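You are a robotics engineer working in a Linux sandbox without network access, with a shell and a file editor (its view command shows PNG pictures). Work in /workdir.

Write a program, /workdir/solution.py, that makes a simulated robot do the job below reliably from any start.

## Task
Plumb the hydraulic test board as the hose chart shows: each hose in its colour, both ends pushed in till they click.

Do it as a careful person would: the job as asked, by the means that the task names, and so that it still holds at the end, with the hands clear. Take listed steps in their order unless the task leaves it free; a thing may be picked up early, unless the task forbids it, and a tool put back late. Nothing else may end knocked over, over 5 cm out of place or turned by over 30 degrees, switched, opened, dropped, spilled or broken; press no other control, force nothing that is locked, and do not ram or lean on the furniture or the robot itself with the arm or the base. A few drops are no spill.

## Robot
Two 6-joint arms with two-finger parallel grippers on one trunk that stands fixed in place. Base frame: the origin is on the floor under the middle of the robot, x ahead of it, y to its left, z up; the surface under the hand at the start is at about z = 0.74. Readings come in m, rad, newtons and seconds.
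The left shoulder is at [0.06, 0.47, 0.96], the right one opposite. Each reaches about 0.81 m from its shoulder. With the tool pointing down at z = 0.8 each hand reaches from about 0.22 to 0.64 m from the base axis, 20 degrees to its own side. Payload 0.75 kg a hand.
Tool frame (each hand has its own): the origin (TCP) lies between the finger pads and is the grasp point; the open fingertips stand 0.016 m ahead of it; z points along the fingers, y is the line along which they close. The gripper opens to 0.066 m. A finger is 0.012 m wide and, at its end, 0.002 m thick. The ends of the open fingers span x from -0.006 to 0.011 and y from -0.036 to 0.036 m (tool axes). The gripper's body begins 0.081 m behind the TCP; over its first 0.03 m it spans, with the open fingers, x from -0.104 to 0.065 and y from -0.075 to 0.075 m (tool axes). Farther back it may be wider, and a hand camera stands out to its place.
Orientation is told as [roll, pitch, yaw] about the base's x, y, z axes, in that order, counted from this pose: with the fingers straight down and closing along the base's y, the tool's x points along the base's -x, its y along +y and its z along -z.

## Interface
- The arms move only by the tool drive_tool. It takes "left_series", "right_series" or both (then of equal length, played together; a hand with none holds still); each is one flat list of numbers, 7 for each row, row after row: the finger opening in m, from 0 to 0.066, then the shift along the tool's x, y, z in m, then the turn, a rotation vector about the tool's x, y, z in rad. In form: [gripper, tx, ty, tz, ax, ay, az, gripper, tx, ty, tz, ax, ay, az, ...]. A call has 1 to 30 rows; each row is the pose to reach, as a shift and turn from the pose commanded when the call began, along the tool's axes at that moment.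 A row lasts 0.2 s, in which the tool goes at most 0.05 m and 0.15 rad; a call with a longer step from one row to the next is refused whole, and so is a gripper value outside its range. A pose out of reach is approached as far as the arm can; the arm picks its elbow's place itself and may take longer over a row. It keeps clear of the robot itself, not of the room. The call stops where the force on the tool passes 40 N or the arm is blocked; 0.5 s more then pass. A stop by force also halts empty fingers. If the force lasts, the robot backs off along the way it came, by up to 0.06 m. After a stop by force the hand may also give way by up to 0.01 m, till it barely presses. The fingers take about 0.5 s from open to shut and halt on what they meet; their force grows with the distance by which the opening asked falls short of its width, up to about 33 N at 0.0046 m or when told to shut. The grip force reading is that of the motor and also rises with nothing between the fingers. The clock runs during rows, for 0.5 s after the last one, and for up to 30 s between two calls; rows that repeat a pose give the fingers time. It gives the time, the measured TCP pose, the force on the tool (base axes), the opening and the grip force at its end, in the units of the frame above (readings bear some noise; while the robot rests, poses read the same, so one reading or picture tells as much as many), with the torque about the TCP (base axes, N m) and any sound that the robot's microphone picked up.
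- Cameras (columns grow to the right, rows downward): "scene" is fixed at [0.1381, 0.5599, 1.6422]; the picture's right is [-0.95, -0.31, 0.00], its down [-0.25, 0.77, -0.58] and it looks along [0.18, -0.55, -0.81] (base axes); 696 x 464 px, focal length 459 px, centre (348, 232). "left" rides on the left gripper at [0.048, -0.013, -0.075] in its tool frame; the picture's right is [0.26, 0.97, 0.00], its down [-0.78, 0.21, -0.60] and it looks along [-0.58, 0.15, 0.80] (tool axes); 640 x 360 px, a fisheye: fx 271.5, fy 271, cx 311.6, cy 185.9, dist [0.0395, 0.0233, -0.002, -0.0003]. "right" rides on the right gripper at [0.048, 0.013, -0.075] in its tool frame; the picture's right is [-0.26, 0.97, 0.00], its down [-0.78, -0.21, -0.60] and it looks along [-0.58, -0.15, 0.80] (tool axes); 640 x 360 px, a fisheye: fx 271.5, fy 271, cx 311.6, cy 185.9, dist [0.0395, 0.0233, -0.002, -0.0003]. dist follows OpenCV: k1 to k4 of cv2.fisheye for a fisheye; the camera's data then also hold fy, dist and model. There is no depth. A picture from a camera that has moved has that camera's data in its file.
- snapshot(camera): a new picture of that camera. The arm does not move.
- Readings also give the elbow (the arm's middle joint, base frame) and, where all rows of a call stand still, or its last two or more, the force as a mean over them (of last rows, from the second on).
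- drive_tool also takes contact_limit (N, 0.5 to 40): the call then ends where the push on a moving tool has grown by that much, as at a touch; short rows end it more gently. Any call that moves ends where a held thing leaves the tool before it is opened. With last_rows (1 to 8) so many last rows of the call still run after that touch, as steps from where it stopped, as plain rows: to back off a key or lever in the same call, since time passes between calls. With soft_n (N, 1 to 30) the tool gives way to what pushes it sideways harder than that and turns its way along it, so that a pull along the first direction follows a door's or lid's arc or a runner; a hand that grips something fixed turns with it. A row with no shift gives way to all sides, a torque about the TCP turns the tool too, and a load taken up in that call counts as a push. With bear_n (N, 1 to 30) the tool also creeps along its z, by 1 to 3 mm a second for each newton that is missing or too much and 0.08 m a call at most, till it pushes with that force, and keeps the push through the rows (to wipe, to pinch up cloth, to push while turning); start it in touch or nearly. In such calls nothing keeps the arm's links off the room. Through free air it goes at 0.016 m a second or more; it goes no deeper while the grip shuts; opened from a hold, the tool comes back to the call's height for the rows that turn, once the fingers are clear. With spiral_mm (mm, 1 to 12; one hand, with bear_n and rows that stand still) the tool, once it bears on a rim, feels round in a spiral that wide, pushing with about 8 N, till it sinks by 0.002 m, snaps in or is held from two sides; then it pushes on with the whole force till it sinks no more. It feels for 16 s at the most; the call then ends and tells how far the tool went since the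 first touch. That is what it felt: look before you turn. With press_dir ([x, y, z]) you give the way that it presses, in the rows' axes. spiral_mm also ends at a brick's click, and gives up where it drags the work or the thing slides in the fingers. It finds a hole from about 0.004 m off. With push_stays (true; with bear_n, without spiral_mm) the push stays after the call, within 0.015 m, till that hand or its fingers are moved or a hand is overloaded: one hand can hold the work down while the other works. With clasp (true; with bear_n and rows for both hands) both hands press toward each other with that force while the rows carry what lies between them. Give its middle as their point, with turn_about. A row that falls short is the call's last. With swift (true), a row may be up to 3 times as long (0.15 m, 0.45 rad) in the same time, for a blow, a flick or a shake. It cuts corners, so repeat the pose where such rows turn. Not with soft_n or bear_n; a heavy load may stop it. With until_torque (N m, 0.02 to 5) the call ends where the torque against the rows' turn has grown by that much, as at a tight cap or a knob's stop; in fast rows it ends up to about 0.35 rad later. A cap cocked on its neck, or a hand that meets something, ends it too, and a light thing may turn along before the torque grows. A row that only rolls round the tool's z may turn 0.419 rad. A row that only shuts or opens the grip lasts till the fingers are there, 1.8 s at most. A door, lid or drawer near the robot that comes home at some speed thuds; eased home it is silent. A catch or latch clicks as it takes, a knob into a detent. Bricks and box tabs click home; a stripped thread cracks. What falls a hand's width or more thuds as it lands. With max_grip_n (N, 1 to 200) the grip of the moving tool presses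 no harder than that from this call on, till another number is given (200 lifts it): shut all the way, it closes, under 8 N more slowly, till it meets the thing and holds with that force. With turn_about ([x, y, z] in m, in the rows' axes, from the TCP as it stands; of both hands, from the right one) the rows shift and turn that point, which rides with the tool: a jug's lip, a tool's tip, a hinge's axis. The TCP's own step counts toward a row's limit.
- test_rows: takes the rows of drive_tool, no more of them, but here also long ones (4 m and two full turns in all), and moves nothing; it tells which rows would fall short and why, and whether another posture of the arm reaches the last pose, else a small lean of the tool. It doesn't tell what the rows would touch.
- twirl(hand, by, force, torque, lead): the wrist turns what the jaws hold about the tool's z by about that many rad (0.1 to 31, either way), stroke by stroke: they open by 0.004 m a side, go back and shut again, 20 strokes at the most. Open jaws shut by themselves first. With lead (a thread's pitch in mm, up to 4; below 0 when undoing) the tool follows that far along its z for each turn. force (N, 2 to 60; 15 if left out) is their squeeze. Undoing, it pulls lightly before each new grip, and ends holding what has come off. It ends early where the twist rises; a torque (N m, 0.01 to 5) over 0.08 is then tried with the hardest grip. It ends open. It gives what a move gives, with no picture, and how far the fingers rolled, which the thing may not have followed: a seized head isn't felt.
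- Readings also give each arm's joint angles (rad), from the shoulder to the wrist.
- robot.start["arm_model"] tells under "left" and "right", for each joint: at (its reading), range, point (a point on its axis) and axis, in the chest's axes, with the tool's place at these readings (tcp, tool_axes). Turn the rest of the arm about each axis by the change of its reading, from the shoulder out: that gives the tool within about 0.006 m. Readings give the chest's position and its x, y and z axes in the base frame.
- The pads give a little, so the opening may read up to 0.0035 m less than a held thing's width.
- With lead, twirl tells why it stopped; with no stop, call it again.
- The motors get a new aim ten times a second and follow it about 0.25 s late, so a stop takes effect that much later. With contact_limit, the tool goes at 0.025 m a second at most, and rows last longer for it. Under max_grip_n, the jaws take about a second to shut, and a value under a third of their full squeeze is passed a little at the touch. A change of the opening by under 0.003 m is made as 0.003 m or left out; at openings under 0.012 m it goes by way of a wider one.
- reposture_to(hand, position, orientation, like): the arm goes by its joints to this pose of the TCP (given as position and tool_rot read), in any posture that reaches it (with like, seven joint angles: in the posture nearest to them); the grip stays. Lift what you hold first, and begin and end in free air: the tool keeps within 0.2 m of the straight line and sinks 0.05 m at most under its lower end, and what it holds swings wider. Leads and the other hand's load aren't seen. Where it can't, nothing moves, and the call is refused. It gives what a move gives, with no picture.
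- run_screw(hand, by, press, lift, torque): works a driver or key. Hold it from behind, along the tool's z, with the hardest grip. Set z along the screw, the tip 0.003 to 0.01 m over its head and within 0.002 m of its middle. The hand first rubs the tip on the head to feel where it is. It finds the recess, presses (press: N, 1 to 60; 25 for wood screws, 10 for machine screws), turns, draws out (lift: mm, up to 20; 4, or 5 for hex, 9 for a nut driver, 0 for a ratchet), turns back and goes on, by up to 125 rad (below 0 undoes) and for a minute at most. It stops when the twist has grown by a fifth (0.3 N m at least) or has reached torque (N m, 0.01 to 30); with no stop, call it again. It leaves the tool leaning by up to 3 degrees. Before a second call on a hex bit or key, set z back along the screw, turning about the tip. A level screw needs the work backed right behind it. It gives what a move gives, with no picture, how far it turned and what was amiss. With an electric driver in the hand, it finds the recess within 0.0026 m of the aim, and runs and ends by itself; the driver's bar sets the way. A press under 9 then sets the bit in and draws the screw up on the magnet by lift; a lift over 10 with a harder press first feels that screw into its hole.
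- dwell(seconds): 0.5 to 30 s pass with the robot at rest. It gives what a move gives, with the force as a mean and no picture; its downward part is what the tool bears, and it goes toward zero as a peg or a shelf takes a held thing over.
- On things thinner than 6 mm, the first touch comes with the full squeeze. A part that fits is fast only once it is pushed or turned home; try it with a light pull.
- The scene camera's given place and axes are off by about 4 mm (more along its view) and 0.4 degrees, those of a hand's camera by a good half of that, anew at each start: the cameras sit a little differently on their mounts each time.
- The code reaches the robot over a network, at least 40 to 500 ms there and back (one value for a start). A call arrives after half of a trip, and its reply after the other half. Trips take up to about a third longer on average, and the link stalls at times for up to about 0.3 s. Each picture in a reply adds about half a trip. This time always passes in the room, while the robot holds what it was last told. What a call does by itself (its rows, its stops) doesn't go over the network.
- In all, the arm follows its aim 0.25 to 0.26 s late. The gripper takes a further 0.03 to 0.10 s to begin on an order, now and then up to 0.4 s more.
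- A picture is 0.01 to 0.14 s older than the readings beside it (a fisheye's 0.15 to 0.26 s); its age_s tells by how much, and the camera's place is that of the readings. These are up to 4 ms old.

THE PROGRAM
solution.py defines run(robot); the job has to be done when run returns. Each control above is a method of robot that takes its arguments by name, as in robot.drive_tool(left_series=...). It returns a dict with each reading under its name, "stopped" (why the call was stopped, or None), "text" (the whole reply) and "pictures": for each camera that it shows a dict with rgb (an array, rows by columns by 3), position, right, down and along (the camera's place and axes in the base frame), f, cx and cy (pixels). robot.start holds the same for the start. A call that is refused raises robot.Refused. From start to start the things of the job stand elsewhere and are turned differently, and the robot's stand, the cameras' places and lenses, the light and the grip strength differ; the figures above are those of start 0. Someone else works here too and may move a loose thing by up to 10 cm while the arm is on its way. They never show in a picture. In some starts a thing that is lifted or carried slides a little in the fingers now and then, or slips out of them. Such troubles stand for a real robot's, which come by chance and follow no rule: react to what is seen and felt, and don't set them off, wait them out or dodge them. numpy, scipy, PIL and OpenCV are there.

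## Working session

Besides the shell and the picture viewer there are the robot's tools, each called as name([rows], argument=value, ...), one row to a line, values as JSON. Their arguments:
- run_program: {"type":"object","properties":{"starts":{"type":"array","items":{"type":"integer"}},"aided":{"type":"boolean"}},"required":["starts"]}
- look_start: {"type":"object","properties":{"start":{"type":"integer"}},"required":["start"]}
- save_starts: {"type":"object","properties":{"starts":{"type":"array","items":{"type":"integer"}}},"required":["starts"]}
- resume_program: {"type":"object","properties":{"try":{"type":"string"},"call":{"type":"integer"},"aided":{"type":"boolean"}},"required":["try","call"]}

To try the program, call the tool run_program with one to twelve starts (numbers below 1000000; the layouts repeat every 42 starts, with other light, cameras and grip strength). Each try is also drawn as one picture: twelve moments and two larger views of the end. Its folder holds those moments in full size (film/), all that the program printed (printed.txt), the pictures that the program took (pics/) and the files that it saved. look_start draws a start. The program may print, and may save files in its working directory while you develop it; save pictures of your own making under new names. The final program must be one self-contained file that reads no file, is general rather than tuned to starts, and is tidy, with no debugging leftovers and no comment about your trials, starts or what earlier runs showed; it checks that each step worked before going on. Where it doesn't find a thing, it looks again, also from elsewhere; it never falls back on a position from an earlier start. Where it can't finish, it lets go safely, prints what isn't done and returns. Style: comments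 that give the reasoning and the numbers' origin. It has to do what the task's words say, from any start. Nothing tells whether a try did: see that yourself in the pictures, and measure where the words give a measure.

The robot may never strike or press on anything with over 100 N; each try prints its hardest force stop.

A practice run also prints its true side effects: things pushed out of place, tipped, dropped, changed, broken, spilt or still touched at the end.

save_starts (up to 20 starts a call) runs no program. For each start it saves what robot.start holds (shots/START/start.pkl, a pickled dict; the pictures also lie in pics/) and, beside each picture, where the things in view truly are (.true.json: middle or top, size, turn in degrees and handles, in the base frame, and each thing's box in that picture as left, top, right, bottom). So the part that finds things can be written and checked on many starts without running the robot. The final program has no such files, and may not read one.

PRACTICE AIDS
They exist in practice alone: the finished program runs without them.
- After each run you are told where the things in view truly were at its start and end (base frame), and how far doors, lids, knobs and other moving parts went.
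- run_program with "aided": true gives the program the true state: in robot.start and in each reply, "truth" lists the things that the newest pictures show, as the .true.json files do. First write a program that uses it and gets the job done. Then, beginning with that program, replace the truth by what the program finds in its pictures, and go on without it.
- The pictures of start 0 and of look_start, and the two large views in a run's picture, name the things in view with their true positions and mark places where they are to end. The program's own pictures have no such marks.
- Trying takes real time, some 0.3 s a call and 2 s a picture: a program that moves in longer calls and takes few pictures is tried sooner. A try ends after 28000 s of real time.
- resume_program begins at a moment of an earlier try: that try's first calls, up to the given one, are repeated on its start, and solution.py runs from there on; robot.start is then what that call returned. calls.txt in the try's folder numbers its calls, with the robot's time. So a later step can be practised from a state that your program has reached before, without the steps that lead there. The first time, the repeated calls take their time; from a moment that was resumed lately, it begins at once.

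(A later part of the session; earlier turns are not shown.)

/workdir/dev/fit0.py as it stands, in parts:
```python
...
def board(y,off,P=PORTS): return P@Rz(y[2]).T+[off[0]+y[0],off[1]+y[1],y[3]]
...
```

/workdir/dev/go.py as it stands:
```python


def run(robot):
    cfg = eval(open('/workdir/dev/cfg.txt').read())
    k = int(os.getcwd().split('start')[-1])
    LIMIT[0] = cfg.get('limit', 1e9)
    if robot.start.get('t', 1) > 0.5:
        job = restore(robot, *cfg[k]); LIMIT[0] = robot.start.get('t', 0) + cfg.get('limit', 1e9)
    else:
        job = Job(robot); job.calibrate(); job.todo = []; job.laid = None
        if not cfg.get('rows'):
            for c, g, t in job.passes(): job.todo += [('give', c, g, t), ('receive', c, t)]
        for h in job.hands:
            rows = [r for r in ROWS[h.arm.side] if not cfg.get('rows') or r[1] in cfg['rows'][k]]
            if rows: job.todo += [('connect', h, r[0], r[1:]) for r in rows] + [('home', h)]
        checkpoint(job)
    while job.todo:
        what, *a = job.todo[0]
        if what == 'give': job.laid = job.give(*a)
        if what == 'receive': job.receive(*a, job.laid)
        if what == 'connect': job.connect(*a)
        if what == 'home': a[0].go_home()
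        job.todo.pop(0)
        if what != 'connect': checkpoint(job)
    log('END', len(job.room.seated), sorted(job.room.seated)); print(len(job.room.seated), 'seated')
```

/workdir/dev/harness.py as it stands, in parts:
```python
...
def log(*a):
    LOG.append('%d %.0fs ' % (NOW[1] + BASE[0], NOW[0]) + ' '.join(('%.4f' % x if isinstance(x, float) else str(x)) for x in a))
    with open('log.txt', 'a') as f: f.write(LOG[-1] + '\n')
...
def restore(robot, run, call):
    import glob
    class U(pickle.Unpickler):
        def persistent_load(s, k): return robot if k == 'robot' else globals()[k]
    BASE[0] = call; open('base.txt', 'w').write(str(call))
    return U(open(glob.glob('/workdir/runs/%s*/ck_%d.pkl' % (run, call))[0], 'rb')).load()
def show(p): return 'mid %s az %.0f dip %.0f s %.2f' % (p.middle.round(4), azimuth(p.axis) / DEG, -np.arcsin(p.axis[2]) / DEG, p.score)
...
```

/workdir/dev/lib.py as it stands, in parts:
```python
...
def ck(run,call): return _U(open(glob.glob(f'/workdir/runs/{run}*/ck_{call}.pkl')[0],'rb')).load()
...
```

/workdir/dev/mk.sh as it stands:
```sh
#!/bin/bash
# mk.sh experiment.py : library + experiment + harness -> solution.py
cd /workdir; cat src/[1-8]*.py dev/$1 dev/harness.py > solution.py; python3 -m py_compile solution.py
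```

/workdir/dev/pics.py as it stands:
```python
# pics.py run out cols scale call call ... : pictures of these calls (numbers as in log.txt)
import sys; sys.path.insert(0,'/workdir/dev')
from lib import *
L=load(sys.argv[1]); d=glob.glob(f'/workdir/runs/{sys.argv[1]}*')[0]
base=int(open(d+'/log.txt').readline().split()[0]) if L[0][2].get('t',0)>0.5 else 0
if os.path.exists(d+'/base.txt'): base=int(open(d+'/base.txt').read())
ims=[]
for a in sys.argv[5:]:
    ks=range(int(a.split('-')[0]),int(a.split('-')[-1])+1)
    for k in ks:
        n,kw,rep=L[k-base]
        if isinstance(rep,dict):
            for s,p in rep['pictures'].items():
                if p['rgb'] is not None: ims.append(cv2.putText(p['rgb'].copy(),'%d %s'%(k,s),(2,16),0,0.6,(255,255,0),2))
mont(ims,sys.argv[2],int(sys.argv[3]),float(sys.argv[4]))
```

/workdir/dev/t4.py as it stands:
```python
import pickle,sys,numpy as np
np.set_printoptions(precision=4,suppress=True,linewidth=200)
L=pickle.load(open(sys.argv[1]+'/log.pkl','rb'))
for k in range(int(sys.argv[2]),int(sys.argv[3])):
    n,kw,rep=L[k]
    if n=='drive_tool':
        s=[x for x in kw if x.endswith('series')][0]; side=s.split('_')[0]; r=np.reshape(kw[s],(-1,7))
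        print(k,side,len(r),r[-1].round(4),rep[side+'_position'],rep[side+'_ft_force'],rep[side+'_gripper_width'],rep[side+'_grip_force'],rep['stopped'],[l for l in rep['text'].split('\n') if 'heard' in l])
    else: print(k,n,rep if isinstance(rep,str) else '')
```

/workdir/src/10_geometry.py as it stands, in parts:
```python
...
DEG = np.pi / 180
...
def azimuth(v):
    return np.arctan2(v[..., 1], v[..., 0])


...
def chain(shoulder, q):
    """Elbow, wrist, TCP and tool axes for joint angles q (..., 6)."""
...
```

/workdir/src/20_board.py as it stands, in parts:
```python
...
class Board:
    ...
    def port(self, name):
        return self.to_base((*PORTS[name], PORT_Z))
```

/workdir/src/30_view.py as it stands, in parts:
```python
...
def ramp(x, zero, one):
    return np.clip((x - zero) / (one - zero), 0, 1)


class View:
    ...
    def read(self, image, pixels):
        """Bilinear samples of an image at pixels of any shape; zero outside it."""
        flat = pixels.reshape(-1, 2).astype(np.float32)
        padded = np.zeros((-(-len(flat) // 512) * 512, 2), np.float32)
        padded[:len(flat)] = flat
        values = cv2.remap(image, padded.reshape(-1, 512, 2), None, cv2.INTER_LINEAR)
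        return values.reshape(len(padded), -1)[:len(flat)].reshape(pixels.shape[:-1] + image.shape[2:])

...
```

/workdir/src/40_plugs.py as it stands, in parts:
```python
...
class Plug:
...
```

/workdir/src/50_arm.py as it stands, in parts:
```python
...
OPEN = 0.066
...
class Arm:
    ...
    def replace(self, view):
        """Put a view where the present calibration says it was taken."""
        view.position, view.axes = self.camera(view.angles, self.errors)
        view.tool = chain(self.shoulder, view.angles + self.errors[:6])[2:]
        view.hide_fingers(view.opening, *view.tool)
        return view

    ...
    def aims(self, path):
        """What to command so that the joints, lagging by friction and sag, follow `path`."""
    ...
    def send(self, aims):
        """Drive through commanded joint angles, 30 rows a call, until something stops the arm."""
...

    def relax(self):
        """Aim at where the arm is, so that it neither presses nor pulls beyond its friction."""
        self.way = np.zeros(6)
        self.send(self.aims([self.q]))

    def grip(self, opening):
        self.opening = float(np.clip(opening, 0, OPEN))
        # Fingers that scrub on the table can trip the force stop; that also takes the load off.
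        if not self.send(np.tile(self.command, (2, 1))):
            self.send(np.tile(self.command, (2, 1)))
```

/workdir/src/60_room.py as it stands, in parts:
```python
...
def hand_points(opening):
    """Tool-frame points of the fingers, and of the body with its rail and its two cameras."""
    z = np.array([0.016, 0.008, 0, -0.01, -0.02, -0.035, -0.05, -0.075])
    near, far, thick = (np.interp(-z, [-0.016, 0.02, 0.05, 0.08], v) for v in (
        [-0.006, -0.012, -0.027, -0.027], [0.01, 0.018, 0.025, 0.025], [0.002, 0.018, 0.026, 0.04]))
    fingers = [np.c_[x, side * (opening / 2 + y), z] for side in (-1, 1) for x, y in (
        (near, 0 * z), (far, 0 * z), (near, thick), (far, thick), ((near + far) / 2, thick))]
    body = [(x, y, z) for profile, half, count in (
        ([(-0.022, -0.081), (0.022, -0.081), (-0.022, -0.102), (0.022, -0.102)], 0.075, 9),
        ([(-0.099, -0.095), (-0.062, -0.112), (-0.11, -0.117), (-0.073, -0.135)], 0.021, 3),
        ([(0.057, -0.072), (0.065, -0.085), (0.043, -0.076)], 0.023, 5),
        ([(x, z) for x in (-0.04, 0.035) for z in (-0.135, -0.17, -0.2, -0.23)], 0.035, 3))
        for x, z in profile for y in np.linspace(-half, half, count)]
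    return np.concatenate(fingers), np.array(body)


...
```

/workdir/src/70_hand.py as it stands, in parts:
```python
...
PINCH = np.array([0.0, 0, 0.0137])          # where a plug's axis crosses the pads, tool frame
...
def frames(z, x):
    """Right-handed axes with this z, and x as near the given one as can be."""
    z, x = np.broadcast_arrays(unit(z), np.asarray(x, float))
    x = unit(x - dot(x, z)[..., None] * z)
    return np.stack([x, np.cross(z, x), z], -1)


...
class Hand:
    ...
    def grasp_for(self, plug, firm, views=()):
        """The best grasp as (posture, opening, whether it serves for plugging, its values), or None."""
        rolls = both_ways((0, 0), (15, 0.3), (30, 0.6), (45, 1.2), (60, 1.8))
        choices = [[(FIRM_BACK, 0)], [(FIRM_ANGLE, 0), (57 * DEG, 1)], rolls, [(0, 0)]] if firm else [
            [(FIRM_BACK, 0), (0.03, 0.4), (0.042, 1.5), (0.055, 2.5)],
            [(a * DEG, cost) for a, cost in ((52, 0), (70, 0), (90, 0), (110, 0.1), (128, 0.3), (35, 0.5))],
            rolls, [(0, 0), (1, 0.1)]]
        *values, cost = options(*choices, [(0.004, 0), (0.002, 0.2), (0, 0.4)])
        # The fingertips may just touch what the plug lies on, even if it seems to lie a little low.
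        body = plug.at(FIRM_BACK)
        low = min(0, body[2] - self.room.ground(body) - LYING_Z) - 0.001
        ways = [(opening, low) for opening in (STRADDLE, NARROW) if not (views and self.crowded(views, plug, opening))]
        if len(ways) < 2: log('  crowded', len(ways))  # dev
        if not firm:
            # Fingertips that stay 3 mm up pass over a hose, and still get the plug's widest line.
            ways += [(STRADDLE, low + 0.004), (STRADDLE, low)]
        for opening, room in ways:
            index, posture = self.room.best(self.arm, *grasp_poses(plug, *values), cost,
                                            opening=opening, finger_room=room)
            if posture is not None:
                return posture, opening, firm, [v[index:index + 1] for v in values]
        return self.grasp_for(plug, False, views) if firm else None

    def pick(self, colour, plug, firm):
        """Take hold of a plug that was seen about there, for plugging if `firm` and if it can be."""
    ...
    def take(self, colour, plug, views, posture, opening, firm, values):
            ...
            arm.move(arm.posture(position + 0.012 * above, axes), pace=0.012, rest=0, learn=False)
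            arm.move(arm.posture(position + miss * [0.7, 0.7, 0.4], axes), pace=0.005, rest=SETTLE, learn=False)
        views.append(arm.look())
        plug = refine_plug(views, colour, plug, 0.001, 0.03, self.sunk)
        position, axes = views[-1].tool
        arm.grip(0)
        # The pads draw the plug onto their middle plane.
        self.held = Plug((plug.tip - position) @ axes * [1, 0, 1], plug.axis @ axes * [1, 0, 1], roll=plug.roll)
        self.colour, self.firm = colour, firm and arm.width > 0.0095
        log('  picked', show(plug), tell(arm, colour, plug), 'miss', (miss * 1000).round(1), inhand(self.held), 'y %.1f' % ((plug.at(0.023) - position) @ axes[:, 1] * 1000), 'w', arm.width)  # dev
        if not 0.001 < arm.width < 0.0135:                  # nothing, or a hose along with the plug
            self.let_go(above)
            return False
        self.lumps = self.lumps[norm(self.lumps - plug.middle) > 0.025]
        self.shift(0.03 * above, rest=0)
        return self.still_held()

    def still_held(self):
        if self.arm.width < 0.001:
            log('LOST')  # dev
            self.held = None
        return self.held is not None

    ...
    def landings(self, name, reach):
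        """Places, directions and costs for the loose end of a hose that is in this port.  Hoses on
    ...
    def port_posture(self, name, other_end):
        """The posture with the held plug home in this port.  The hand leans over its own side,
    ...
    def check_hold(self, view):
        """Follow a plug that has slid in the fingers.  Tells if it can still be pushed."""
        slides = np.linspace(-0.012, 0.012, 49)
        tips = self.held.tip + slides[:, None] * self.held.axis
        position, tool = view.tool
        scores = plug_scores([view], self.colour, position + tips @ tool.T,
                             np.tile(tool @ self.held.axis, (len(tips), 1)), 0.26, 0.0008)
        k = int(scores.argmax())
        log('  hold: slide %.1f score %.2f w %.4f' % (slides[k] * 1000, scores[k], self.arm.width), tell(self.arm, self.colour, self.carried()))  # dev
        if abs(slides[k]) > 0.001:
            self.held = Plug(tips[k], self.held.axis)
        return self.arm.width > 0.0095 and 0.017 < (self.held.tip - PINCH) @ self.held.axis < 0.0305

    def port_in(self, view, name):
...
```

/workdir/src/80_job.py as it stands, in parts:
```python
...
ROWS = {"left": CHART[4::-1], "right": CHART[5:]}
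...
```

```bash
cd /workdir; python3 - <<'E'
s=open('src/60_room.py').read()
s=s.replace('''    z = np.array([0.016, 0.008, 0, -0.01, -0.02, -0.035, -0.05, -0.075])
    near, far, thick = (np.interp(-z, [-0.016, 0.02, 0.05, 0.08], v) for v in (
        [-0.006, -0.012, -0.027, -0.027], [0.01, 0.018, 0.025, 0.025], [0.002, 0.018, 0.026, 0.04]))
''','''    z = np.array([0.016, 0.008, 0, -0.008, -0.016, -0.024, -0.034, -0.05, -0.075])
    near, far, thick = (np.interp(-z, [-0.016, 0.02, 0.05, 0.08], v) for v in (
        [-0.006, -0.012, -0.027, -0.027], [0.01, 0.018, 0.025, 0.025], [0.002, 0.018, 0.026, 0.04]))
    spare = 0.004 * ramp(z, 0.008, -0.016)      # for the arm's misses; only the tips may touch things
    near, far, thick = near - spare, far + spare, thick + spare
''')
open('src/60_room.py','w').write(s)
s=open('src/50_arm.py').read()
a=s.index("    def relax(self):")
s=s[:a]+'''    def relax(self):
        """Aim at where the arm is, so that it neither presses nor pulls beyond its friction."""
        self.way = np.zeros(6)
        return self.send(self.aims([self.q] * 2))

    def grip(self, opening):
        self.opening = float(np.clip(opening, 0, OPEN))
        # Fingers that scrub on the table can trip the force stop; that also takes the load off.
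        if not self.relax():
            self.relax()
'''
open('src/50_arm.py','w').write(s)
s=open('src/70_hand.py').read()
s=s.replace('''        self.colour, self.firm = colour, firm and arm.width > 0.0095
''','''        self.colour, self.firm = colour, firm and self.holds_firmly()
''')
s=s.replace('''        return self.arm.width > 0.0095 and 0.017 < (self.held.tip - PINCH) @ self.held.axis < 0.0305
''','''        return self.holds_firmly()
''')
s=s.replace('''    def still_held(self):
''','''    def holds_firmly(self):
        """Whether the pads are well over the plug's body, which reads 0.0105 across its flats."""
        back, deeper, _ = (self.held.tip - PINCH) @ frames(self.held.axis, [1, 0, 0])[:, [2, 0, 1]]
        return self.arm.width > 0.0095 and 0.017 < back < 0.0305 and deeper > -0.0025

    def still_held(self):
''')
s=s.replace('''self.grasp_for(plug, False, views) if firm else None
''','''self.grasp_for(plug, False, views) if firm else None
''')
open('src/70_hand.py','w').write(s)
E
cat > dev/j5.py <<'E'
import sys; sys.path.insert(0,'/workdir/dev')
from lib import *
job=ck('030_start1',29)
held=Plug(PINCH+0.0245*np.array([np.sin(52*DEG),0,np.cos(52*DEG)])+0.001*np.array([np.cos(52*DEG),0,-np.sin(52*DEG)]),[np.sin(52*DEG),0,np.cos(52*DEG)])
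print((held.tip - PINCH) @ frames(held.axis, [1, 0, 0])[:, [2, 0, 1]])
for place in ([0.29,-0.09,0],[0.29,0.07,0],[0.35,0,0],[0.41,-0.09,0],[0.41,0.07,0]):
    job.board.place=np.array(place); job.room.seated={}; print(place)
    for h in job.hands:
        h.held=held; out=[]
        for c,a,b in ROWS[h.arm.side]:
            m,_,cost=h.landings(a,0.2)
            for name,other in ((a,m[cost.argmin()]),(b,job.board.port(a))):
                q=h.port_posture(name,other)
                out.append('%s:%s'%(name[:7],'NONE' if q is None else '%.0f/%.2f'%(azimuth(chain(h.arm.shoulder,q)[3][:,2])/DEG,q[4])))
                job.room.seated[name]=c
        print('  ',' '.join(out))
E
python3 dev/j5.py
```

```text
[0.0245 0.001  0.    ]
[0.29, -0.09, 0]
   3:-90/-0.40 stick b:-95/-0.63 2:-90/-0.44 boom ro:-80/-0.48 1:-90/-0.49 boom ba:-95/-0.64 T:-90/-0.54 tank:-80/-0.57 P:-100/-0.70 pump:-85/-0.60
   4:90/-0.75 stick r:85/-0.76 5:90/-0.80 bucket :65/-0.70 6:90/-0.85 bucket :85/-0.86
[0.29, 0.07, 0]
   3:-90/-0.61 stick b:-100/-0.78 2:-90/-0.67 boom ro:-75/-0.59 1:-90/-0.73 boom ba:-95/-0.79 T:-90/-0.78 tank:-80/-0.76 P:-90/-0.83 pump:-85/-0.81
   4:90/-0.52 stick r:85/-0.59 5:90/-0.57 bucket :70/-0.46 6:100/-0.73 bucket :85/-0.66
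[0.35, 0, 0]
   3:-20/0.69 stick b:-95/-0.74 2:-15/0.73 boom ro:-75/-0.55 1:-15/0.71 boom ba:-95/-0.79 T:-15/0.70 tank:-75/-0.65 P:-15/0.70 pump:-85/-0.77
   4:15/0.71 stick r:85/-0.73 5:15/0.70 bucket :65/-0.52 6:15/0.70 bucket :85/-0.81
[0.41, -0.09, 0]
   3:-25/0.65 stick b:-60/0.33 2:-20/0.67 boom ro:-65/-0.46 1:-20/0.62 boom ba:-90/-0.78 T:-15/0.67 tank:-75/-0.70 P:-15/0.64 pump:-80/-0.66
   4:15/-0.61 stick r:85/0.91 5:15/-0.62 bucket :60/0.59 6:15/-0.64 bucket :85/0.99
[0.41, 0.07, 0]
   3:-20/-0.56 stick b:-95/0.89 2:-15/-0.61 boom ro:-75/0.70 1:-15/-0.61 boom ba:-95/0.94 T:-15/-0.61 tank:-75/0.81 P:-15/-0.63 pump:-85/0.91
   4:15/0.69 stick r:75/-0.64 5:15/0.65 bucket :65/-0.40 6:15/0.62 bucket :80/-0.75
```

```bash
cd /workdir; echo "{'limit':1500}" > dev/cfg.txt; bash dev/mk.sh go.py
```

```text
(no output)
```

run_program(starts=[6,7], aided=true)

```text
start 6: the program ran to its end; ended at 1313 s after 606 calls; force stops 0; side effects: none; picture: runs/033_start6/film.png
truly, at the start (base frame, m): red hose middle [0.46, 0.173, 0.743]; red hose end middle [0.314, 0.174, 0.746], turned -90.0 degrees; red hose end middle [0.606, 0.174, 0.746], turned -90.0 degrees; blue hose middle [0.533, -0.325, 0.743]; blue hose end middle [0.387, -0.314, 0.746], turned -94.0 degrees; blue hose end middle [0.679, -0.333, 0.746], turned -94.0 degrees; yellow hose middle [0.533, 0.254, 0.743]; yellow hose end middle [0.389, 0.276, 0.746], turned -99.0 degrees; yellow hose end middle [0.677, 0.228, 0.746], turned -99.0 degrees; yellow hose middle [0.474, -0.381, 0.743]; yellow hose end middle [0.327, -0.381, 0.746], turned -91.0 degrees; yellow hose end middle [0.62, -0.384, 0.746], turned -91.0 degrees; green hose middle [0.477, 0.244, 0.744];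 green hose end middle [0.33, 0.244, 0.746], turned -90.0 degrees; green hose end middle [0.623, 0.247, 0.746], turned -88.0 degrees; green hose middle [0.46, -0.247, 0.743]
truly, at the end (base frame, m): red hose middle [0.406, 0.087, 0.862]; red hose end middle [0.35, 0.097, 0.789], turned -76.0 degrees; red hose end middle [0.46, 0.094, 0.789], turned -21.0 degrees; blue hose middle [0.444, 0.058, 0.851]; blue hose end middle [0.35, 0.059, 0.789], turned -77.0 degrees; blue hose end middle [0.53, 0.07, 0.789], turned -15.0 degrees; yellow hose middle [0.401, 0.007, 0.865]; yellow hose end middle [0.35, 0.021, 0.789], turned -15.0 degrees; yellow hose end middle [0.435, -0.001, 0.789], turned -96.0 degrees; yellow hose middle [0.434, -0.009, 0.858]; yellow hose end middle [0.35, -0.017, 0.789], turned -21.0 degrees; yellow hose end middle [0.505, -0.001, 0.789], turned -14.0 degrees; green hose middle [0.409, -0.078, 0.86]; green hose end middle [0.349, -0.055, 0.789], turned -88.0 degrees; green hose end middle [0.435, -0.081, 0.789], turned 26.0 degrees; green hose middle [0.428, -0.081, 0.858]
16 seated

start 7: the program ran to its end; ended at 1398 s after 578 calls; force stops 0; side effects: none; picture: runs/033_start7/film.png
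truly, at the start (base frame, m): red hose middle [0.456, 0.167, 0.743]; red hose end middle [0.31, 0.162, 0.746], turned -88.0 degrees; red hose end middle [0.602, 0.174, 0.746], turned -88.0 degrees; blue hose middle [0.512, -0.378, 0.743]; blue hose end middle [0.369, -0.362, 0.746], turned -107.0 degrees; blue hose end middle [0.656, -0.363, 0.746], turned -83.0 degrees; yellow hose middle [0.492, 0.227, 0.743]; yellow hose end middle [0.346, 0.224, 0.746], turned -90.0 degrees; yellow hose end middle [0.638, 0.227, 0.746], turned -90.0 degrees; yellow hose middle [0.487, -0.346, 0.744]; yellow hose end middle [0.343, -0.336, 0.746], turned -86.0 degrees; yellow hose end middle [0.622, -0.396, 0.746], turned -117.0 degrees; green hose middle [0.46, 0.259, 0.743]; green hose end middle [0.314, 0.26, 0.746], turned -90.0 degrees; green hose end middle [0.606, 0.26, 0.746], turned -90.0 degrees; green hose middle [0.46, -0.247, 0.743]
truly, at the end (base frame, m): red hose middle [0.414, 0.081, 0.862]; red hose end middle [0.35, 0.097, 0.789], turned -74.0 degrees; red hose end middle [0.46, 0.093, 0.79], turned -20.0 degrees; blue hose middle [0.441, 0.058, 0.852]; blue hose end middle [0.35, 0.059, 0.789], turned -74.0 degrees; blue hose end middle [0.53, 0.069, 0.789], turned 23.0 degrees; yellow hose middle [0.432, -0.014, 0.857]; yellow hose end middle [0.35, -0.017, 0.789], turned -76.0 degrees; yellow hose end middle [0.505, -0.001, 0.789], turned 17.0 degrees; yellow hose middle [0.401, 0.01, 0.866]; yellow hose end middle [0.35, 0.021, 0.789], turned -60.0 degrees; yellow hose end middle [0.435, -0.001, 0.789], turned -36.0 degrees; green hose middle [0.409, -0.079, 0.86]; green hose end middle [0.35, -0.055, 0.789], turned -85.0 degrees; green hose end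 middle [0.435, -0.081, 0.789], turned 24.0 degrees; green hose middle [0.43, -0.08, 0.858]
16 seated
```

```bash
cd /workdir; cat > dev/brief.sh <<'E'
#!/bin/bash
# brief.sh run : one line per step
python3 - "$1" <<'P'
import sys,re,glob
d=glob.glob('/workdir/runs/%s*'%sys.argv[1])[0]; line=''
for l in open(d+'/log.txt'):
    l=l.rstrip(); m=re.match(r'(\d+) (\d+)s\s+(.*)',l)
    if not m: print(l[:200]); continue
    c,t,r=m.groups(); w=r.split()
    if r.startswith('=='): print(line); line='%s %ss %s:'%(c,t,r[3:].replace('anchor ','@').replace('@None',''))
    elif w[0]=='tap': line+=' t(%s,%s,%s)'%tuple(w[2:5])
    elif w[0] in('push','rock'): line+=' %s(%s)'%(w[0],w[4])
    elif w[0]=='HEARD': line+=' '+' '.join(w[1:]).upper()
    elif w[0]=='STOPPED': line+=' STOP@'+c
    elif w[0]=='picked': m=re.search(r'dip (\S+) s (\S+).*theta (\S+) back (\S+) n (\S+) y \S+ w (\S+)',r); line+=' pick[dip%s s%s th%s b%s n%s w%.1f]'%(*m.groups()[:5],float(m.group(6))*1000)
    elif w[0]=='hold:': line+=' slide'+w[2] if abs(float(w[2]))>1 else ''
    elif w[0]=='above': line+=' LOOSE' if 'LOOSE' in r and 'plug' in line else ''; line+=' MOVED' if float(re.search(r'now (\S+)',r).group(1))<0.45 else ''
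    elif w[0]=='close': line+=' cl?' if float(re.search(r' s (\S+)',r).group(1))<=0.58 else ''
    elif w[0]=='loose': line+=' ?'
    elif w[0]=='lookout': line+=' L'
    elif w[0]=='port': line+=' az'+r.split(' az ')[1].split()[0]
    elif w[0]=='laid': line+=' laid'
    elif w[0] in('ck','rings','near','landing','dangle'): pass
    else: line+=' <%s %s>'%(c,r[:110])
print(line)
P
E
chmod +x dev/brief.sh; for d in $(ls runs | tail -2); do dev/brief.sh $d; done
```

```text
 <15 left [ 1.  -0.2  0.1 -1.   1.7  0.7 -1.9 -1.6 -2.5  0.1 -0.2  0. ] [ 0.3513 -0.0321  0.0128] [0.912 1.012 1.09> <28 right [ 1.3  0.3 -0.5 -1.4 -1.5  0.9 -1.7  0.4  1.8 -0.1  0.1 -0. ] [ 0.3517 -0.0319  0.0138] [0.948 0.997 1.0> <29 [0.15 0.16 0.11 0.14 0.18 0.11 0.13 0.2  0.18 0.18 0.26 0.33 0.27 0.23]>
35 89s give white left: pick[dip2 s0.86 th89.4 b24.0 n2.8 w12.2] laid
53 124s receive white right: pick[dip5 s0.65 th86.9 b22.8 n3.7 w12.2] laid
73 172s give blue right: <79 crowded 1> pick[dip2 s0.67 th90.1 b24.4 n1.7 w12.2] laid
91 209s receive blue left: pick[dip1 s0.63 th90.5 b23.2 n2.1 w12.2] laid
110 252s give yellow right: pick[dip1 s0.77 th89.8 b23.4 n3.5 w12.2] laid
128 291s receive yellow left: pick[dip-4 s0.62 th90.2 b24.3 n2.4 w12.2] laid
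149 338s plug green 3 : pick[dip-0 s0.80 th52.6 b25.8 n-1.1 w12.2] az-25 t(0.4,2.7,0.6) t(-0.1,-0.2,-3.2) SNAP push(-10.1)
171 378s plug green stick base @3: ? pick[dip34 s0.70 th52.4 b23.6 n2.7 w12.0] az-95 t(2.5,7.3,0.4) t(-1.2,2.4,0.7) t(-0.9,0.7,0.5) t(2.0,-0.3,-1.9) SNAP push(-10.1)
197 435s plug yellow 2 : <204 crowded 0> <204 crowded 0> LOOSE pick[dip0 s0.76 th88.6 b24.2 n-1.8 w11.5] laid
215 474s plug yellow 2 : pick[dip2 s0.81 th52.1 b24.0 n0.2 w12.2] az-20 t(1.5,3.4,0.8) t(0.8,-0.3,-1.8) SNAP push(-9.8)
235 510s plug yellow boom rod @2: ? pick[dip18 s0.76 th52.8 b23.0 n4.0 w12.2] az-75 t(1.2,5.9,0.6) t(0.6,1.7,0.3) t(1.1,-0.4,-2.1) SNAP push(-9.9)
258 562s plug yellow 1 : pick[dip0 s0.81 th51.6 b22.7 n0.7 w12.2] az-15 t(2.9,2.8,1.1) t(1.1,-0.4,-1.5) SNAP push(-10.0)
280 605s plug yellow boom base @1: ? <289 crowded 0> <289 crowded 0> LOOSE pick[dip17 s0.68 th71.7 b28.1 n-2.8 w0.0] ? pick[dip4 s0.80 th57.0 b24.7 n0.8 w12.2] az-95 t(0.4,8.7,0.6) t(0.3,4.2,1.1) t(0.7,-0.0,-3.1) SNAP push(-10.2)
325 721s plug blue T : pick[dip5 s0.72 th51.8 b24.1 n-0.5 w12.2] az-15 t(0.6,3.6,0.1) t(1.2,-0.2,-2.4) SNAP push(-10.1)
348 766s plug blue tank @T: ? pick[dip2 s0.72 th57.0 b22.9 n0.6 w12.2] az-75 t(1.2,6.0,-0.0) t(2.2,-0.2,-2.8) SNAP push(-9.7)
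369 812s plug red P : <375 TROUBLE 5.1999 3> pick[dip0 s0.80 th52.5 b24.1 n-2.6 w12.2] laid
386 850s plug red P : pick[dip11 s0.81 th52.3 b22.3 n4.0 w12.2] az-15 t(1.3,-0.3,-2.0) t(1.5,-0.4,-3.7) SNAP push(-7.5)
406 886s plug red pump @P: ? LOOSE pick[dip1 s0.83 th90.1 b23.7 n2.1 w12.2] laid
422 920s plug red pump @P: pick[dip2 s0.65 th52.3 b24.5 n0.8 w12.2] az-85 slide-1.5 t(1.4,8.8,0.8) t(-1.4,2.8,1.1) t(0.6,-0.3,-2.6) SNAP push(-10.3)
443 964s plug green 4 : pick[dip-1 s0.75 th52.8 b23.8 n0.4 w12.2] az15 t(1.1,6.5,0.2) t(0.6,0.1,-2.9) SNAP push(-9.2)
465 1006s plug green stick rod @4: ? pick[dip15 s0.72 th51.8 b23.7 n3.9 w12.2] az85 t(0.8,2.8,0.0) t(0.1,0.6,-4.1) SNAP push(-9.4)
488 1059s plug white 5 : pick[dip0 s0.79 th53.0 b23.7 n-0.7 w12.2] az15 t(2.3,6.1,0.1) t(0.5,0.3,-3.5) SNAP push(-9.4)
511 1104s plug white bucket base @5: ? pick[dip5 s0.80 th52.4 b23.2 n1.8 w12.2] az65 t(2.0,3.6,0.5) t(0.5,0.2,-2.9) SNAP push(-9.9)
532 1154s plug white 6 : pick[dip4 s0.80 th51.6 b22.1 n0.9 w12.2] az15 t(2.7,6.9,-0.2) t(0.7,-0.2,-3.8) push(-7.1) rock(-9.2) rock(-9.1) slide-5.5 laid
561 1215s plug white 6 : pick[dip17 s0.79 th52.3 b25.2 n3.8 w12.2] az5 t(0.6,8.0,0.1) t(0.7,0.0,-1.9) SNAP push(-8.9)
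583 1255s plug white bucket rod @6: ? pick[dip1 s0.85 th52.4 b23.8 n-1.2 w12.2] az85 t(2.0,3.6,0.8) t(1.2,-0.1,-3.4) SNAP push(-10.8) <606 END 16 ['1', '2', '3', '4', '5', '6', 'P', 'T', 'boom base', 'boom rod', 'bucket base', 'bucket rod', 'pump', > <606 real 2714 cpu 39>
 <15 left [-0.1 -0.1  0.3 -0.5 -0.5 -6.4  2.6 -0.9 -4.2 -0.1 -0.  -0. ] [ 0.3473 -0.0381 -0.005 ] [0.916 1.    1.1 > <28 right [ 0.3  0.1  0.9 -3.1  0.9  3.1  0.1  2.  -1.6  0.  -0.   0. ] [ 0.3446 -0.04   -0.0091] [0.913 1.    1.1> <29 [0.27 0.17 0.21 0.22 0.29 0.27 0.29 0.31 0.41 0.46 0.44 0.61 0.5 ]>
35 98s give white left: pick[dip0 s0.78 th-90.1 b23.7 n-1.8 w12.1] laid
53 142s receive white right: pick[dip6 s0.56 th-88.8 b23.7 n-3.2 w12.1] laid
76 214s give blue right: pick[dip0 s0.62 th90.2 b24.8 n4.3 w12.1] laid
94 260s receive blue left: pick[dip3 s0.60 th89.9 b25.4 n2.0 w12.1] laid
113 308s give yellow right: pick[dip0 s0.65 th89.3 b24.1 n4.5 w12.1] laid
131 348s receive yellow left: pick[dip0 s0.70 th90.0 b22.7 n2.0 w12.1] laid
150 396s plug green 3 : pick[dip-0 s0.80 th52.2 b24.9 n0.1 w12.1] az-25 t(1.0,2.3,-0.6) t(1.6,0.8,-3.6) SNAP push(-9.2)
172 440s plug green stick base @3: ? pick[dip35 s0.66 th52.0 b24.6 n1.8 w12.1] az-95 t(1.1,6.7,0.4) t(0.3,0.6,-3.8) SNAP push(-10.0)
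195 494s plug yellow 2 : pick[dip-1 s0.79 th52.4 b24.8 n0.3 w12.1] az-15 t(0.4,4.4,0.4) t(-0.3,-1.5,0.5) t(1.4,0.7,-2.4) SNAP push(-9.7)
219 548s plug yellow boom rod @2: ? pick[dip25 s0.70 th51.1 b22.2 n5.4 w10.5] az-75 t(2.3,4.0,0.3) t(0.4,1.3,-2.0) SNAP push(-9.7)
241 603s plug yellow 1 : pick[dip6 s0.78 th51.7 b23.8 n1.1 w12.1] az-15 t(1.9,1.9,-0.7) t(2.2,0.7,-4.1) SNAP push(-8.8)
263 652s plug yellow boom base @1: ? <265 TROUBLE 4.5425 3> <267 TROUBLE 4.7388 3> cl? ? pick[dip2 s0.77 th52.6 b25.6 n2.0 w12.1] az-95 t(0.1,6.3,0.3) t(-0.6,0.6,-3.6) SNAP push(-9.4)
294 738s plug blue T : pick[dip2 s0.76 th52.8 b24.5 n1.0 w12.1] az-15 t(0.3,3.9,-0.1) t(0.8,0.2,-2.7) SNAP push(-9.5)
317 789s plug blue tank @T: ? pick[dip7 s0.69 th52.3 b22.6 n1.3 w11.7] az-80 t(1.1,7.5,-0.5) t(0.9,0.9,-3.2) SNAP push(-9.9)
339 842s plug red P : pick[dip1 s0.81 th52.0 b24.8 n-0.4 w12.1] az-15 t(1.9,2.0,-0.7) t(2.4,0.2,-3.4) SNAP push(-9.1)
361 896s plug red pump @P: ? LOOSE pick[dip1 s0.79 th89.6 b24.0 n2.1 w12.1] laid
378 936s plug red pump @P: pick[dip5 s0.59 th50.7 b23.2 n1.5 w12.1] az-85 slide-3.0 t(1.7,7.7,0.3) t(0.7,0.5,-3.2) push(-8.6) SNAP rock(-11.1)
399 986s plug green 4 : pick[dip-0 s0.76 th52.1 b23.9 n1.1 w12.1] az20 t(0.6,6.4,-0.0) t(0.7,0.1,-4.0) SNAP push(-9.9)
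421 1035s plug green stick rod @4: ? pick[dip9 s0.71 th51.5 b23.9 n2.1 w12.1] az85 t(0.4,4.5,-1.2) t(-0.2,-0.9,-4.5) SNAP push(-10.3)
444 1095s plug white 5 : pick[dip0 s0.80 th52.5 b25.0 n1.6 w12.1] az15 t(0.5,8.3,-1.2) t(1.0,-0.1,-3.4) SNAP push(-9.7)
467 1146s plug white bucket base @5: ? pick[dip6 s0.78 th52.4 b25.0 n1.5 w12.1] az60 t(1.8,4.5,-0.4) t(-0.1,-1.2,-3.8) SNAP push(-10.5)
488 1200s plug white 6 : pick[dip0 s0.82 th52.0 b25.3 n0.7 w10.5] az15 t(0.2,8.6,-1.5) t(1.6,-0.5,-4.1) SNAP push(-9.5)
510 1250s plug white bucket rod @6: ? LOOSE pick[dip7 s0.76 th90.0 b23.3 n2.7 w12.1] laid
528 1290s plug white bucket rod @6: LOOSE pick[dip1 s0.80 th90.2 b24.3 n3.6 w12.1] laid
542 1316s plug white bucket rod @6: pick[dip-0 s0.76 th52.8 b25.1 n-8.2 w0.0] ? pick[dip0 s0.77 th56.9 b23.4 n-0.1 w12.1] az85 t(-0.5,4.4,-1.6) t(0.3,-1.2,-4.2) SNAP push(-10.6) <578 END 16 ['1', '2', '3', '4', '5', '6', 'P', 'T', 'boom base', 'boom rod', 'bucket base', 'bucket rod', 'pump', > <578 real 2751 cpu 41>
```

View /workdir/runs/033_start6/film.png

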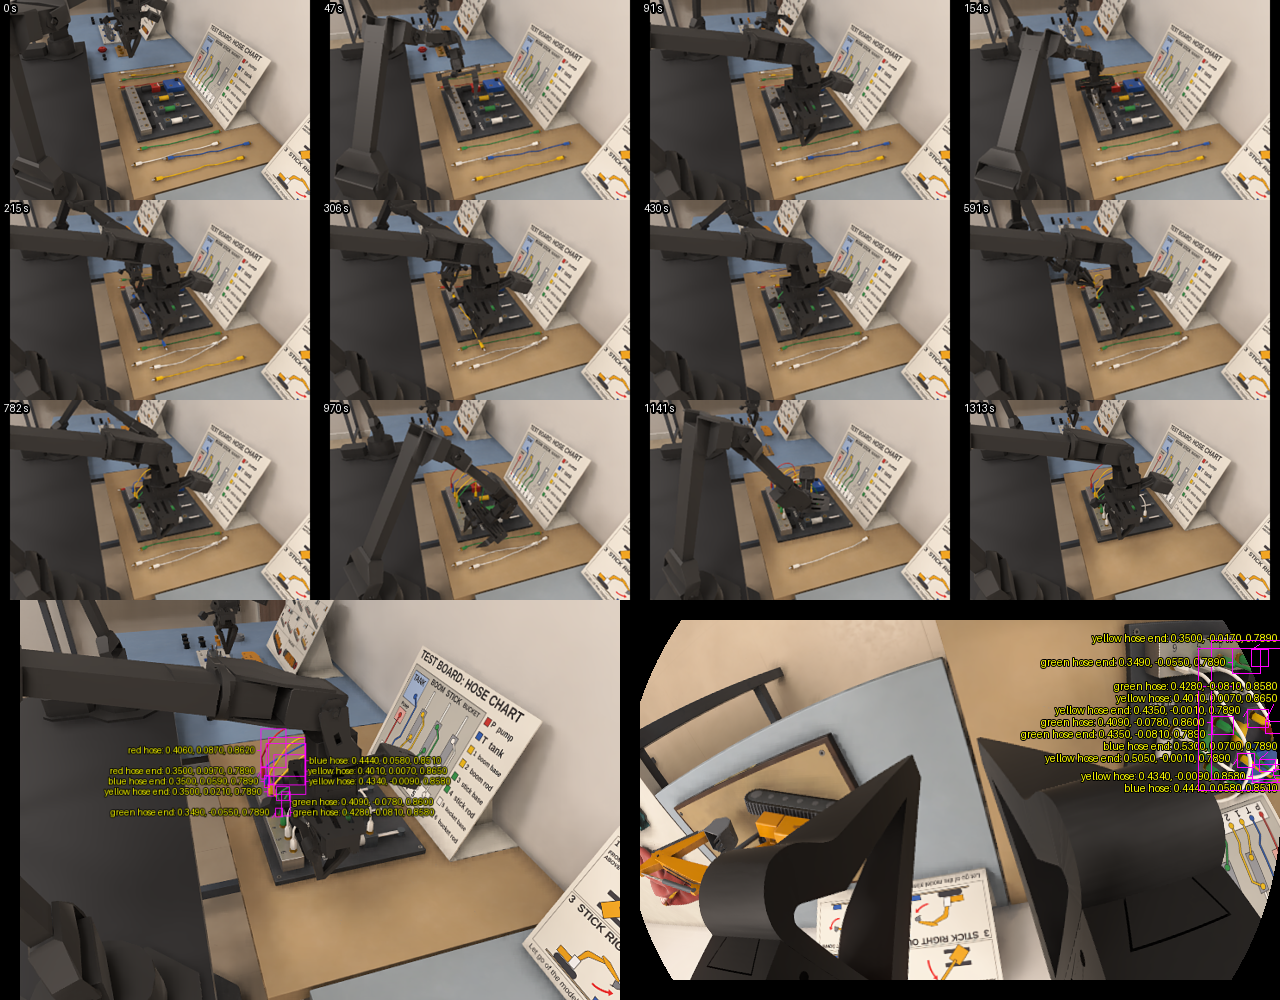

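```bash
cd /workdir; ls runs/033_start6 runs/033_start6/film | head -60 | tr '\n' ' '; awk '$1>=545 && $1<=561' runs/033_start6/log.txt | cut -c1-200; python3 dev/t4.py runs/033_start6 548 557; awk '$1>=369 && $1<=422' runs/033_start6/log.txt | cut -c1-200
```

```text
runs/033_start6: calls.txt ck_110.pkl ck_128.pkl ck_149.pkl ck_171.pkl ck_197.pkl ck_215.pkl ck_235.pkl ck_258.pkl ck_280.pkl ck_325.pkl ck_348.pkl ck_35.pkl ck_369.pkl ck_386.pkl ck_406.pkl ck_422.pkl ck_442.pkl ck_443.pkl ck_465.pkl ck_488.pkl ck_511.pkl ck_53.pkl ck_532.pkl ck_561.pkl ck_583.pkl ck_605.pkl ck_606.pkl ck_73.pkl ck_91.pkl film film.png log.pkl log.txt pics printed.txt solution.py  runs/033_start6/film: 00_0s.png 01_47s.png 02_91s.png 03_154s.png 04_215s.png 05_306s.png 06_430s.png 07_591s.png 08_782s.png 09_970s.png 10_1141s.png 11_1313s.png 545 1179s   dangle mid [ 0.2777 -0.3697  0.97  ] az -178 dip 20 s 1.00 [ 0.35 -0.12  2.01  0.09  1.56  0.29]
545 1179s   port 6 az 15 [ 1.1   0.45  2.32 -1.99  0.69  2.7 ]
548 1186s   hold: slide -0.5 score 0.49 w 0.0122 
548 1186s   rings 1 [0.2 0.6 0.4]
549 1189s   tap    tip 2.7 6.9 -0.2 [-3.4 -2.6 16. ]
550 1192s   tap    tip 0.7 -0.2 -3.8 [-0.6 -0.3 13.1]
551 1194s   push   tip 2.4 -0.7 -7.1 [-4.8 -7.5 29.7]
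552 1197s   rock   tip 2.7 -0.5 -9.2 [ 6.1  4.8 13.6]
553 1199s   rock   tip 2.7 -0.5 -9.1 [ 5.9  6.3 12.4]
556 1203s   hold: slide -5.5 score 0.45 w 0.0120 
557 1207s   dangle mid [ 0.5531 -0.3906  0.9701] az -179 dip 65 s 1.00 [ 0.2   0.2   1.64 -0.11  0.84  0.24]
561 1215s   laid mid [ 0.3267 -0.3923  0.7461] az -179 dip -0 s 1.00 [0.2  0.67 1.86 0.12 1.28 0.11]
561 1215s   ck
561 1215s == plug white 6 anchor None
548 snapshot 
549 right 11 [ 0.      0.0293  0.0023  0.014   0.0077  0.0271 -0.0168] [0.3537, -0.1731, 0.8137] [-3.4, -2.6, 16.0] 0.0122 33.1 None []
550 right 12 [ 0.      0.     -0.0068  0.0004  0.0021 -0.0001  0.0025] [0.3538, -0.1802, 0.8103] [-0.6, -0.3, 13.1] 0.0122 33.6 None []
551 right 4 [ 0.      0.0163 -0.0029  0.0078  0.0072  0.0288 -0.0103] [0.3556, -0.1802, 0.8069] [-4.8, -7.5, 29.7] 0.0122 33.2 None []
552 right 10 [ 0.     -0.003  -0.0001 -0.0046 -0.0041 -0.0044  0.0081] [0.3561, -0.1799, 0.8049] [6.1, 4.8, 13.6] 0.012 32.6 None []
553 right 10 [ 0.     -0.0009 -0.0006  0.0007 -0.0007 -0.0019 -0.0027] [0.3559, -0.1799, 0.8049] [5.9, 6.3, 12.4] 0.012 33.2 None []
554 right 4 [ 0.     -0.035   0.0067 -0.013  -0.0102 -0.0535  0.0252] [0.3565, -0.1791, 0.818] [2.8, 6.3, -9.5] 0.012 33.4 None []
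555 right 5 [ 0.     -0.0088  0.0012 -0.0115 -0.0086  0.0038 -0.0029] [0.3541, -0.1801, 0.8327] [3.4, 6.1, -9.0] 0.012 33.1 None []
556 snapshot 
369 812s   ck
369 812s == plug red P anchor None
371 818s  near ends red ['mid [0.3114 0.1565 0.7464] az -174 dip 0 s 0.76']
375 829s   close look mid [0.3116 0.1567 0.7454] az -175 dip 0 s 0.80 [true [ 0.4 -3.7  0.6] dip 0]
375 829s TROUBLE 5.1999 3
377 833s   above mid [0.3116 0.1567 0.7455] az -175 dip 1 s 0.80 now 0.72 firm [24. 52.  0.  0.  0.] 0.0170 [-0.66  0.85  1.44 -0.43  1.39 -0.54]
380 837s   picked mid [0.3116 0.1567 0.7455] az -175 dip 0 s 0.80 [true [ 0.4 -3.7  0.5] dip 0] miss [ 0.1  0.3 -2.5] theta 52.5 back 24.1 n -2.6 y 0.2 w 0.0122
382 843s   dangle mid [0.5338 0.3303 0.9688] az -179 dip 45 s 1.00 [-0.3   0.4   1.26  0.04  1.36 -0.32]
386 850s   laid mid [0.3168 0.3276 0.7461] az -179 dip -0 s 1.00 [-0.34  0.68  1.81 -0.22  1.29 -0.22]
386 850s   ck
386 850s == plug red P anchor None
390 856s   close look mid [0.319  0.3278 0.7472] az -177 dip 12 s 0.76 [true [ 3.  -3.8 -0.2] dip 11]
392 859s   above mid [0.319  0.3278 0.7472] az -177 dip 12 s 0.79 now 0.80 firm [24. 52.  0.  0.  4.] 0.0240 [-0.36  0.57  1.96 -0.21  1.05 -0.27]
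395 864s   picked mid [0.319  0.3278 0.7473] az -177 dip 11 s 0.81 [true [ 3.  -3.8 -0.3] dip 11] miss [ 1.9 -0.4  0.1] theta 52.3 back 22.3 n 4.0 y -0.6 w 0.0122
396 865s   landing [0.368 0.3   0.746]
397 868s   dangle mid [0.2691 0.2973 0.9687] az -177 dip 20 s 1.00 [-0.55 -0.05  1.94 -0.17  1.51 -0.56]
397 868s   port P az -15 [-1.19  0.54  2.09  1.75  0.7  -2.49]
400 875s   hold: slide 0.0 score 0.59 w 0.0122 [true [-0.2 -3.9 -0.1] dip 88]
400 875s   rings 1 [ 0.   0.5 -0. ]
401 878s   tap    tip 1.3 -0.3 -2.0 [ 1.2 -4.6  8.7]
402 881s   tap    tip 1.5 -0.4 -3.7 [-0.1  5.  11.5]
403 883s HEARD snap
403 883s   push   tip 2.2 -0.7 -7.5 [-8.6 13.8 34.2]
406 886s   ck
406 886s == plug red pump anchor P
408 892s  loose end? ['mid [0.347  0.0632 0.7513] az 87 dip 61 s 0.76[true [ 3.  33.8 37.7] dip 88]', 'mid [0.4317 0.2663 0.7523] az 100 dip 5 s 0.74[true [ 4.3 -5.3 -6.3] dip 0]', 'mid [0.4271 0.2685
412 903s   close look mid [0.434  0.2664 0.7459] az 101 dip -0 s 0.78 [true [ 2.  -5.4  0.1] dip 0]
414 908s   above mid [0.434  0.2662 0.746 ] az 101 dip 1 s 0.82 now 0.83 LOOSE [24. 90.  0.  0.  4.] 0.0240 [-0.51  0.61  1.76  0.    0.77  0.86]
417 912s   picked mid [0.434  0.2662 0.746 ] az 101 dip 1 s 0.83 [true [ 2.  -5.2  0. ] dip 0] miss [-0.9  0.9 -1.9] theta 90.1 back 23.7 n 2.1 y -0.9 w 0.0122
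422 920s   laid mid [0.369  0.3102 0.7461] az 85 dip -0 s 1.00 [-0.49  0.44  2.11 -0.    0.6   1.17]
422 920s   ck
422 920s == plug red pump anchor P
```

```bash
cd /workdir; awk '$1>=495 && $1<=566' runs/033_start7/log.txt | grep -v "rings\|tap\|ck" | cut -c1-230; python3 - <<'E'
import re,numpy as np
for r in ('033_start6','033_start7'):
    land=None
    for l in open('/workdir/runs/%s/log.txt'%r):
        if '== plug' in l: name=l.split('== plug ')[1].strip()
        if ' landing ' in l: land=np.array(re.search(r'\[(.*)\]',l).group(1).split(),float); first=name
        if ' dangle ' in l: dg=l.split('dangle')[1].split(' s ')[0]
        if 'close look' in l and land is not None and 'None' not in name:
            m=re.search(r'mid \[(.*?)\] az (\S+) dip (\S+)',l); p=np.array(m.group(1).split(),float)
            print(first[:10],land[:2],'off',((p-land)*1000).round(0),'az',m.group(2),'dip',m.group(3),'|',dg); land=None
E
```

```text
496 1218s   above mid [ 0.292  -0.4072  0.7426] az 180 dip 0 s 0.81 now 0.74 firm [24. 52.  0.  0.  0.] 0.0240 [0.17 0.62 1.99 0.11 1.19 0.09]
500 1225s   landing [ 0.363 -0.372  0.746]
501 1228s   dangle mid [ 0.2631 -0.3727  0.97  ] az 179 dip 20 s 1.00 [ 0.34 -0.16  2.05  0.11  1.55  0.34]
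501 1228s   port 6 az 15 [ 1.12  0.42  2.37 -1.99  0.72  2.73]
504 1236s   hold: slide 1.0 score 0.46 w 0.0105 
507 1245s HEARD snap
507 1245s   push   tip 1.5 -0.1 -9.5 [-5.7 -5.  28.2]
513 1259s  loose end? ['mid [ 0.3675 -0.2892  0.7475] az -89 dip 17 s 0.79', 'mid [ 0.3673 -0.2923  0.7591] az -91 dip 26 s 0.68', 'mid [ 0.3671 -0.2985  0.7725] az -88 dip 56 s 0.61', 'mid [ 0.4245 -0.1792  0.7951] az -104 dip 49
518 1272s   close look mid [ 0.3674 -0.2872  0.744 ] az -90 dip 6 s 0.71 
520 1276s   above mid [ 0.3673 -0.2872  0.7438] az -90 dip 7 s 0.76 now 0.81 LOOSE [24. 90.  0.  0.  2.] 0.0240 [ 0.5   0.45  2.11  0.18  0.54 -1.23]
528 1290s   laid mid [ 0.3635 -0.382   0.7461] az -85 dip 0 s 1.00 [ 0.3   0.38  2.24  0.    0.53 -1.37]
532 1298s   close look mid [ 0.3546 -0.3524  0.7428] az -94 dip 1 s 0.75 
534 1302s   above mid [ 0.3546 -0.3524  0.7428] az -94 dip 2 s 0.80 now 0.82 LOOSE [24. 90.  0.  0.  4.] 0.0240 [ 0.39  0.4   2.23  0.03  0.51 -1.13]
542 1316s   laid mid [ 0.4065 -0.3733  0.7461] az -73 dip 0 s 1.00 [ 0.29  0.46  2.07  0.01  0.61 -1.59]
546 1324s   close look mid [ 0.3974 -0.3495  0.7434] az -81 dip 3 s 0.74 
548 1327s   above mid [ 0.3972 -0.3493  0.7434] az -81 dip 0 s 0.76 now 0.81 firm [24. 52.  0.  0.  0.] 0.0240 [ 0.66  0.64  1.88 -0.62  1.03 -0.63]
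557 1344s  loose end? ['mid [ 0.396  -0.3509  0.7475] az -81 dip 2 s 0.78', 'mid [ 0.387  -0.3428  0.7712] az 81 dip 41 s 0.46', 'mid [ 0.3494 -0.1178  0.7974] az -88 dip 17 s 0.44', 'mid [ 0.3806 -0.3507  0.7986] az -80 dip 19 s 
561 1357s   close look mid [ 0.3976 -0.3497  0.7426] az -81 dip 0 s 0.78 
563 1360s   above mid [ 0.3975 -0.3495  0.7427] az -82 dip 0 s 0.80 now 0.81 firm [24. 57.  0.  0.  0.] 0.0240 [ 0.64  0.63  1.89 -0.6   1.01 -0.65]
green 3 an [0.398 0.144] off [17.  6.  8.] az 89 dip 35 |  mid [0.3021 0.1304 0.9676] az -172 dip 20
yellow 2 a [0.383 0.185] off [30. -1.  2.] az 112 dip 19 |  mid [0.286  0.1914 0.9704] az 176 dip 20
yellow 1 a [0.369 0.224] off [-41. -36.   2.] az 134 dip 16 |  mid [0.2726 0.2381 0.9705] az 172 dip 21
blue T anc [0.369 0.262] off [ 61. -26.  -1.] az 103 dip 2 |  mid [0.2712 0.259  0.9702] az -177 dip 20
red P anch [0.368 0.3  ] off [ 66. -34.  -0.] az 101 dip -0 |  mid [0.2691 0.2973 0.9687] az -177 dip 20
green 4 an [ 0.376 -0.288] off [45. 40.  1.] az -119 dip 15 |  mid [ 0.2807 -0.3136  0.9693] az -166 dip 20
white 5 an [ 0.404 -0.32 ] off [49. 53.  0.] az -101 dip 4 |  mid [ 0.3069 -0.3364  0.9682] az -172 dip 20
white 6 an [ 0.377 -0.363] off [66. 36. -1.] az -103 dip 1 |  mid [ 0.28   -0.3589  0.9681] az 176 dip 20
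green 3 an [0.395 0.135] off [5. 7. 6.] az 92 dip 36 |  mid [0.2993 0.1572 0.9657] az 167 dip 20
yellow 2 a [0.368 0.178] off [ 45. -23.   4.] az 114 dip 25 |  mid [0.2713 0.1983 0.9688] az 169 dip 20
yellow 1 a [0.368 0.216] off [   3. -254.   33.] az -32 dip 57 |  mid [0.2688 0.2119 0.9722] az -177 dip 20
blue T anc [0.368 0.254] off [ 51. -20.   1.] az 102 dip 9 |  mid [0.2783 0.2156 0.9699] az -157 dip 20
red P anch [0.369 0.292] off [ 22. -44.  -2.] az 119 dip -1 |  mid [0.2698 0.3041 0.9708] az 173 dip 21
green 4 an [ 0.377 -0.294] off [41. 45. -1.] az -117 dip 11 |  mid [ 0.2796 -0.3125  0.9693] az -170 dip 20
white 5 an [ 0.363 -0.334] off [29. 56. -1.] az -124 dip 6 |  mid [ 0.2659 -0.3519  0.9714] az -170 dip 20
white 6 an [ 0.363 -0.372] off [ 4. 85. -2.] az -90 dip 6 |  mid [ 0.2631 -0.3727  0.97  ] az 179 dip 20
```

```bash
cd /workdir; python3 dev/pics.py 033_start7 v/a.png 3 0.66 512-560
```

```text
(no output)
```

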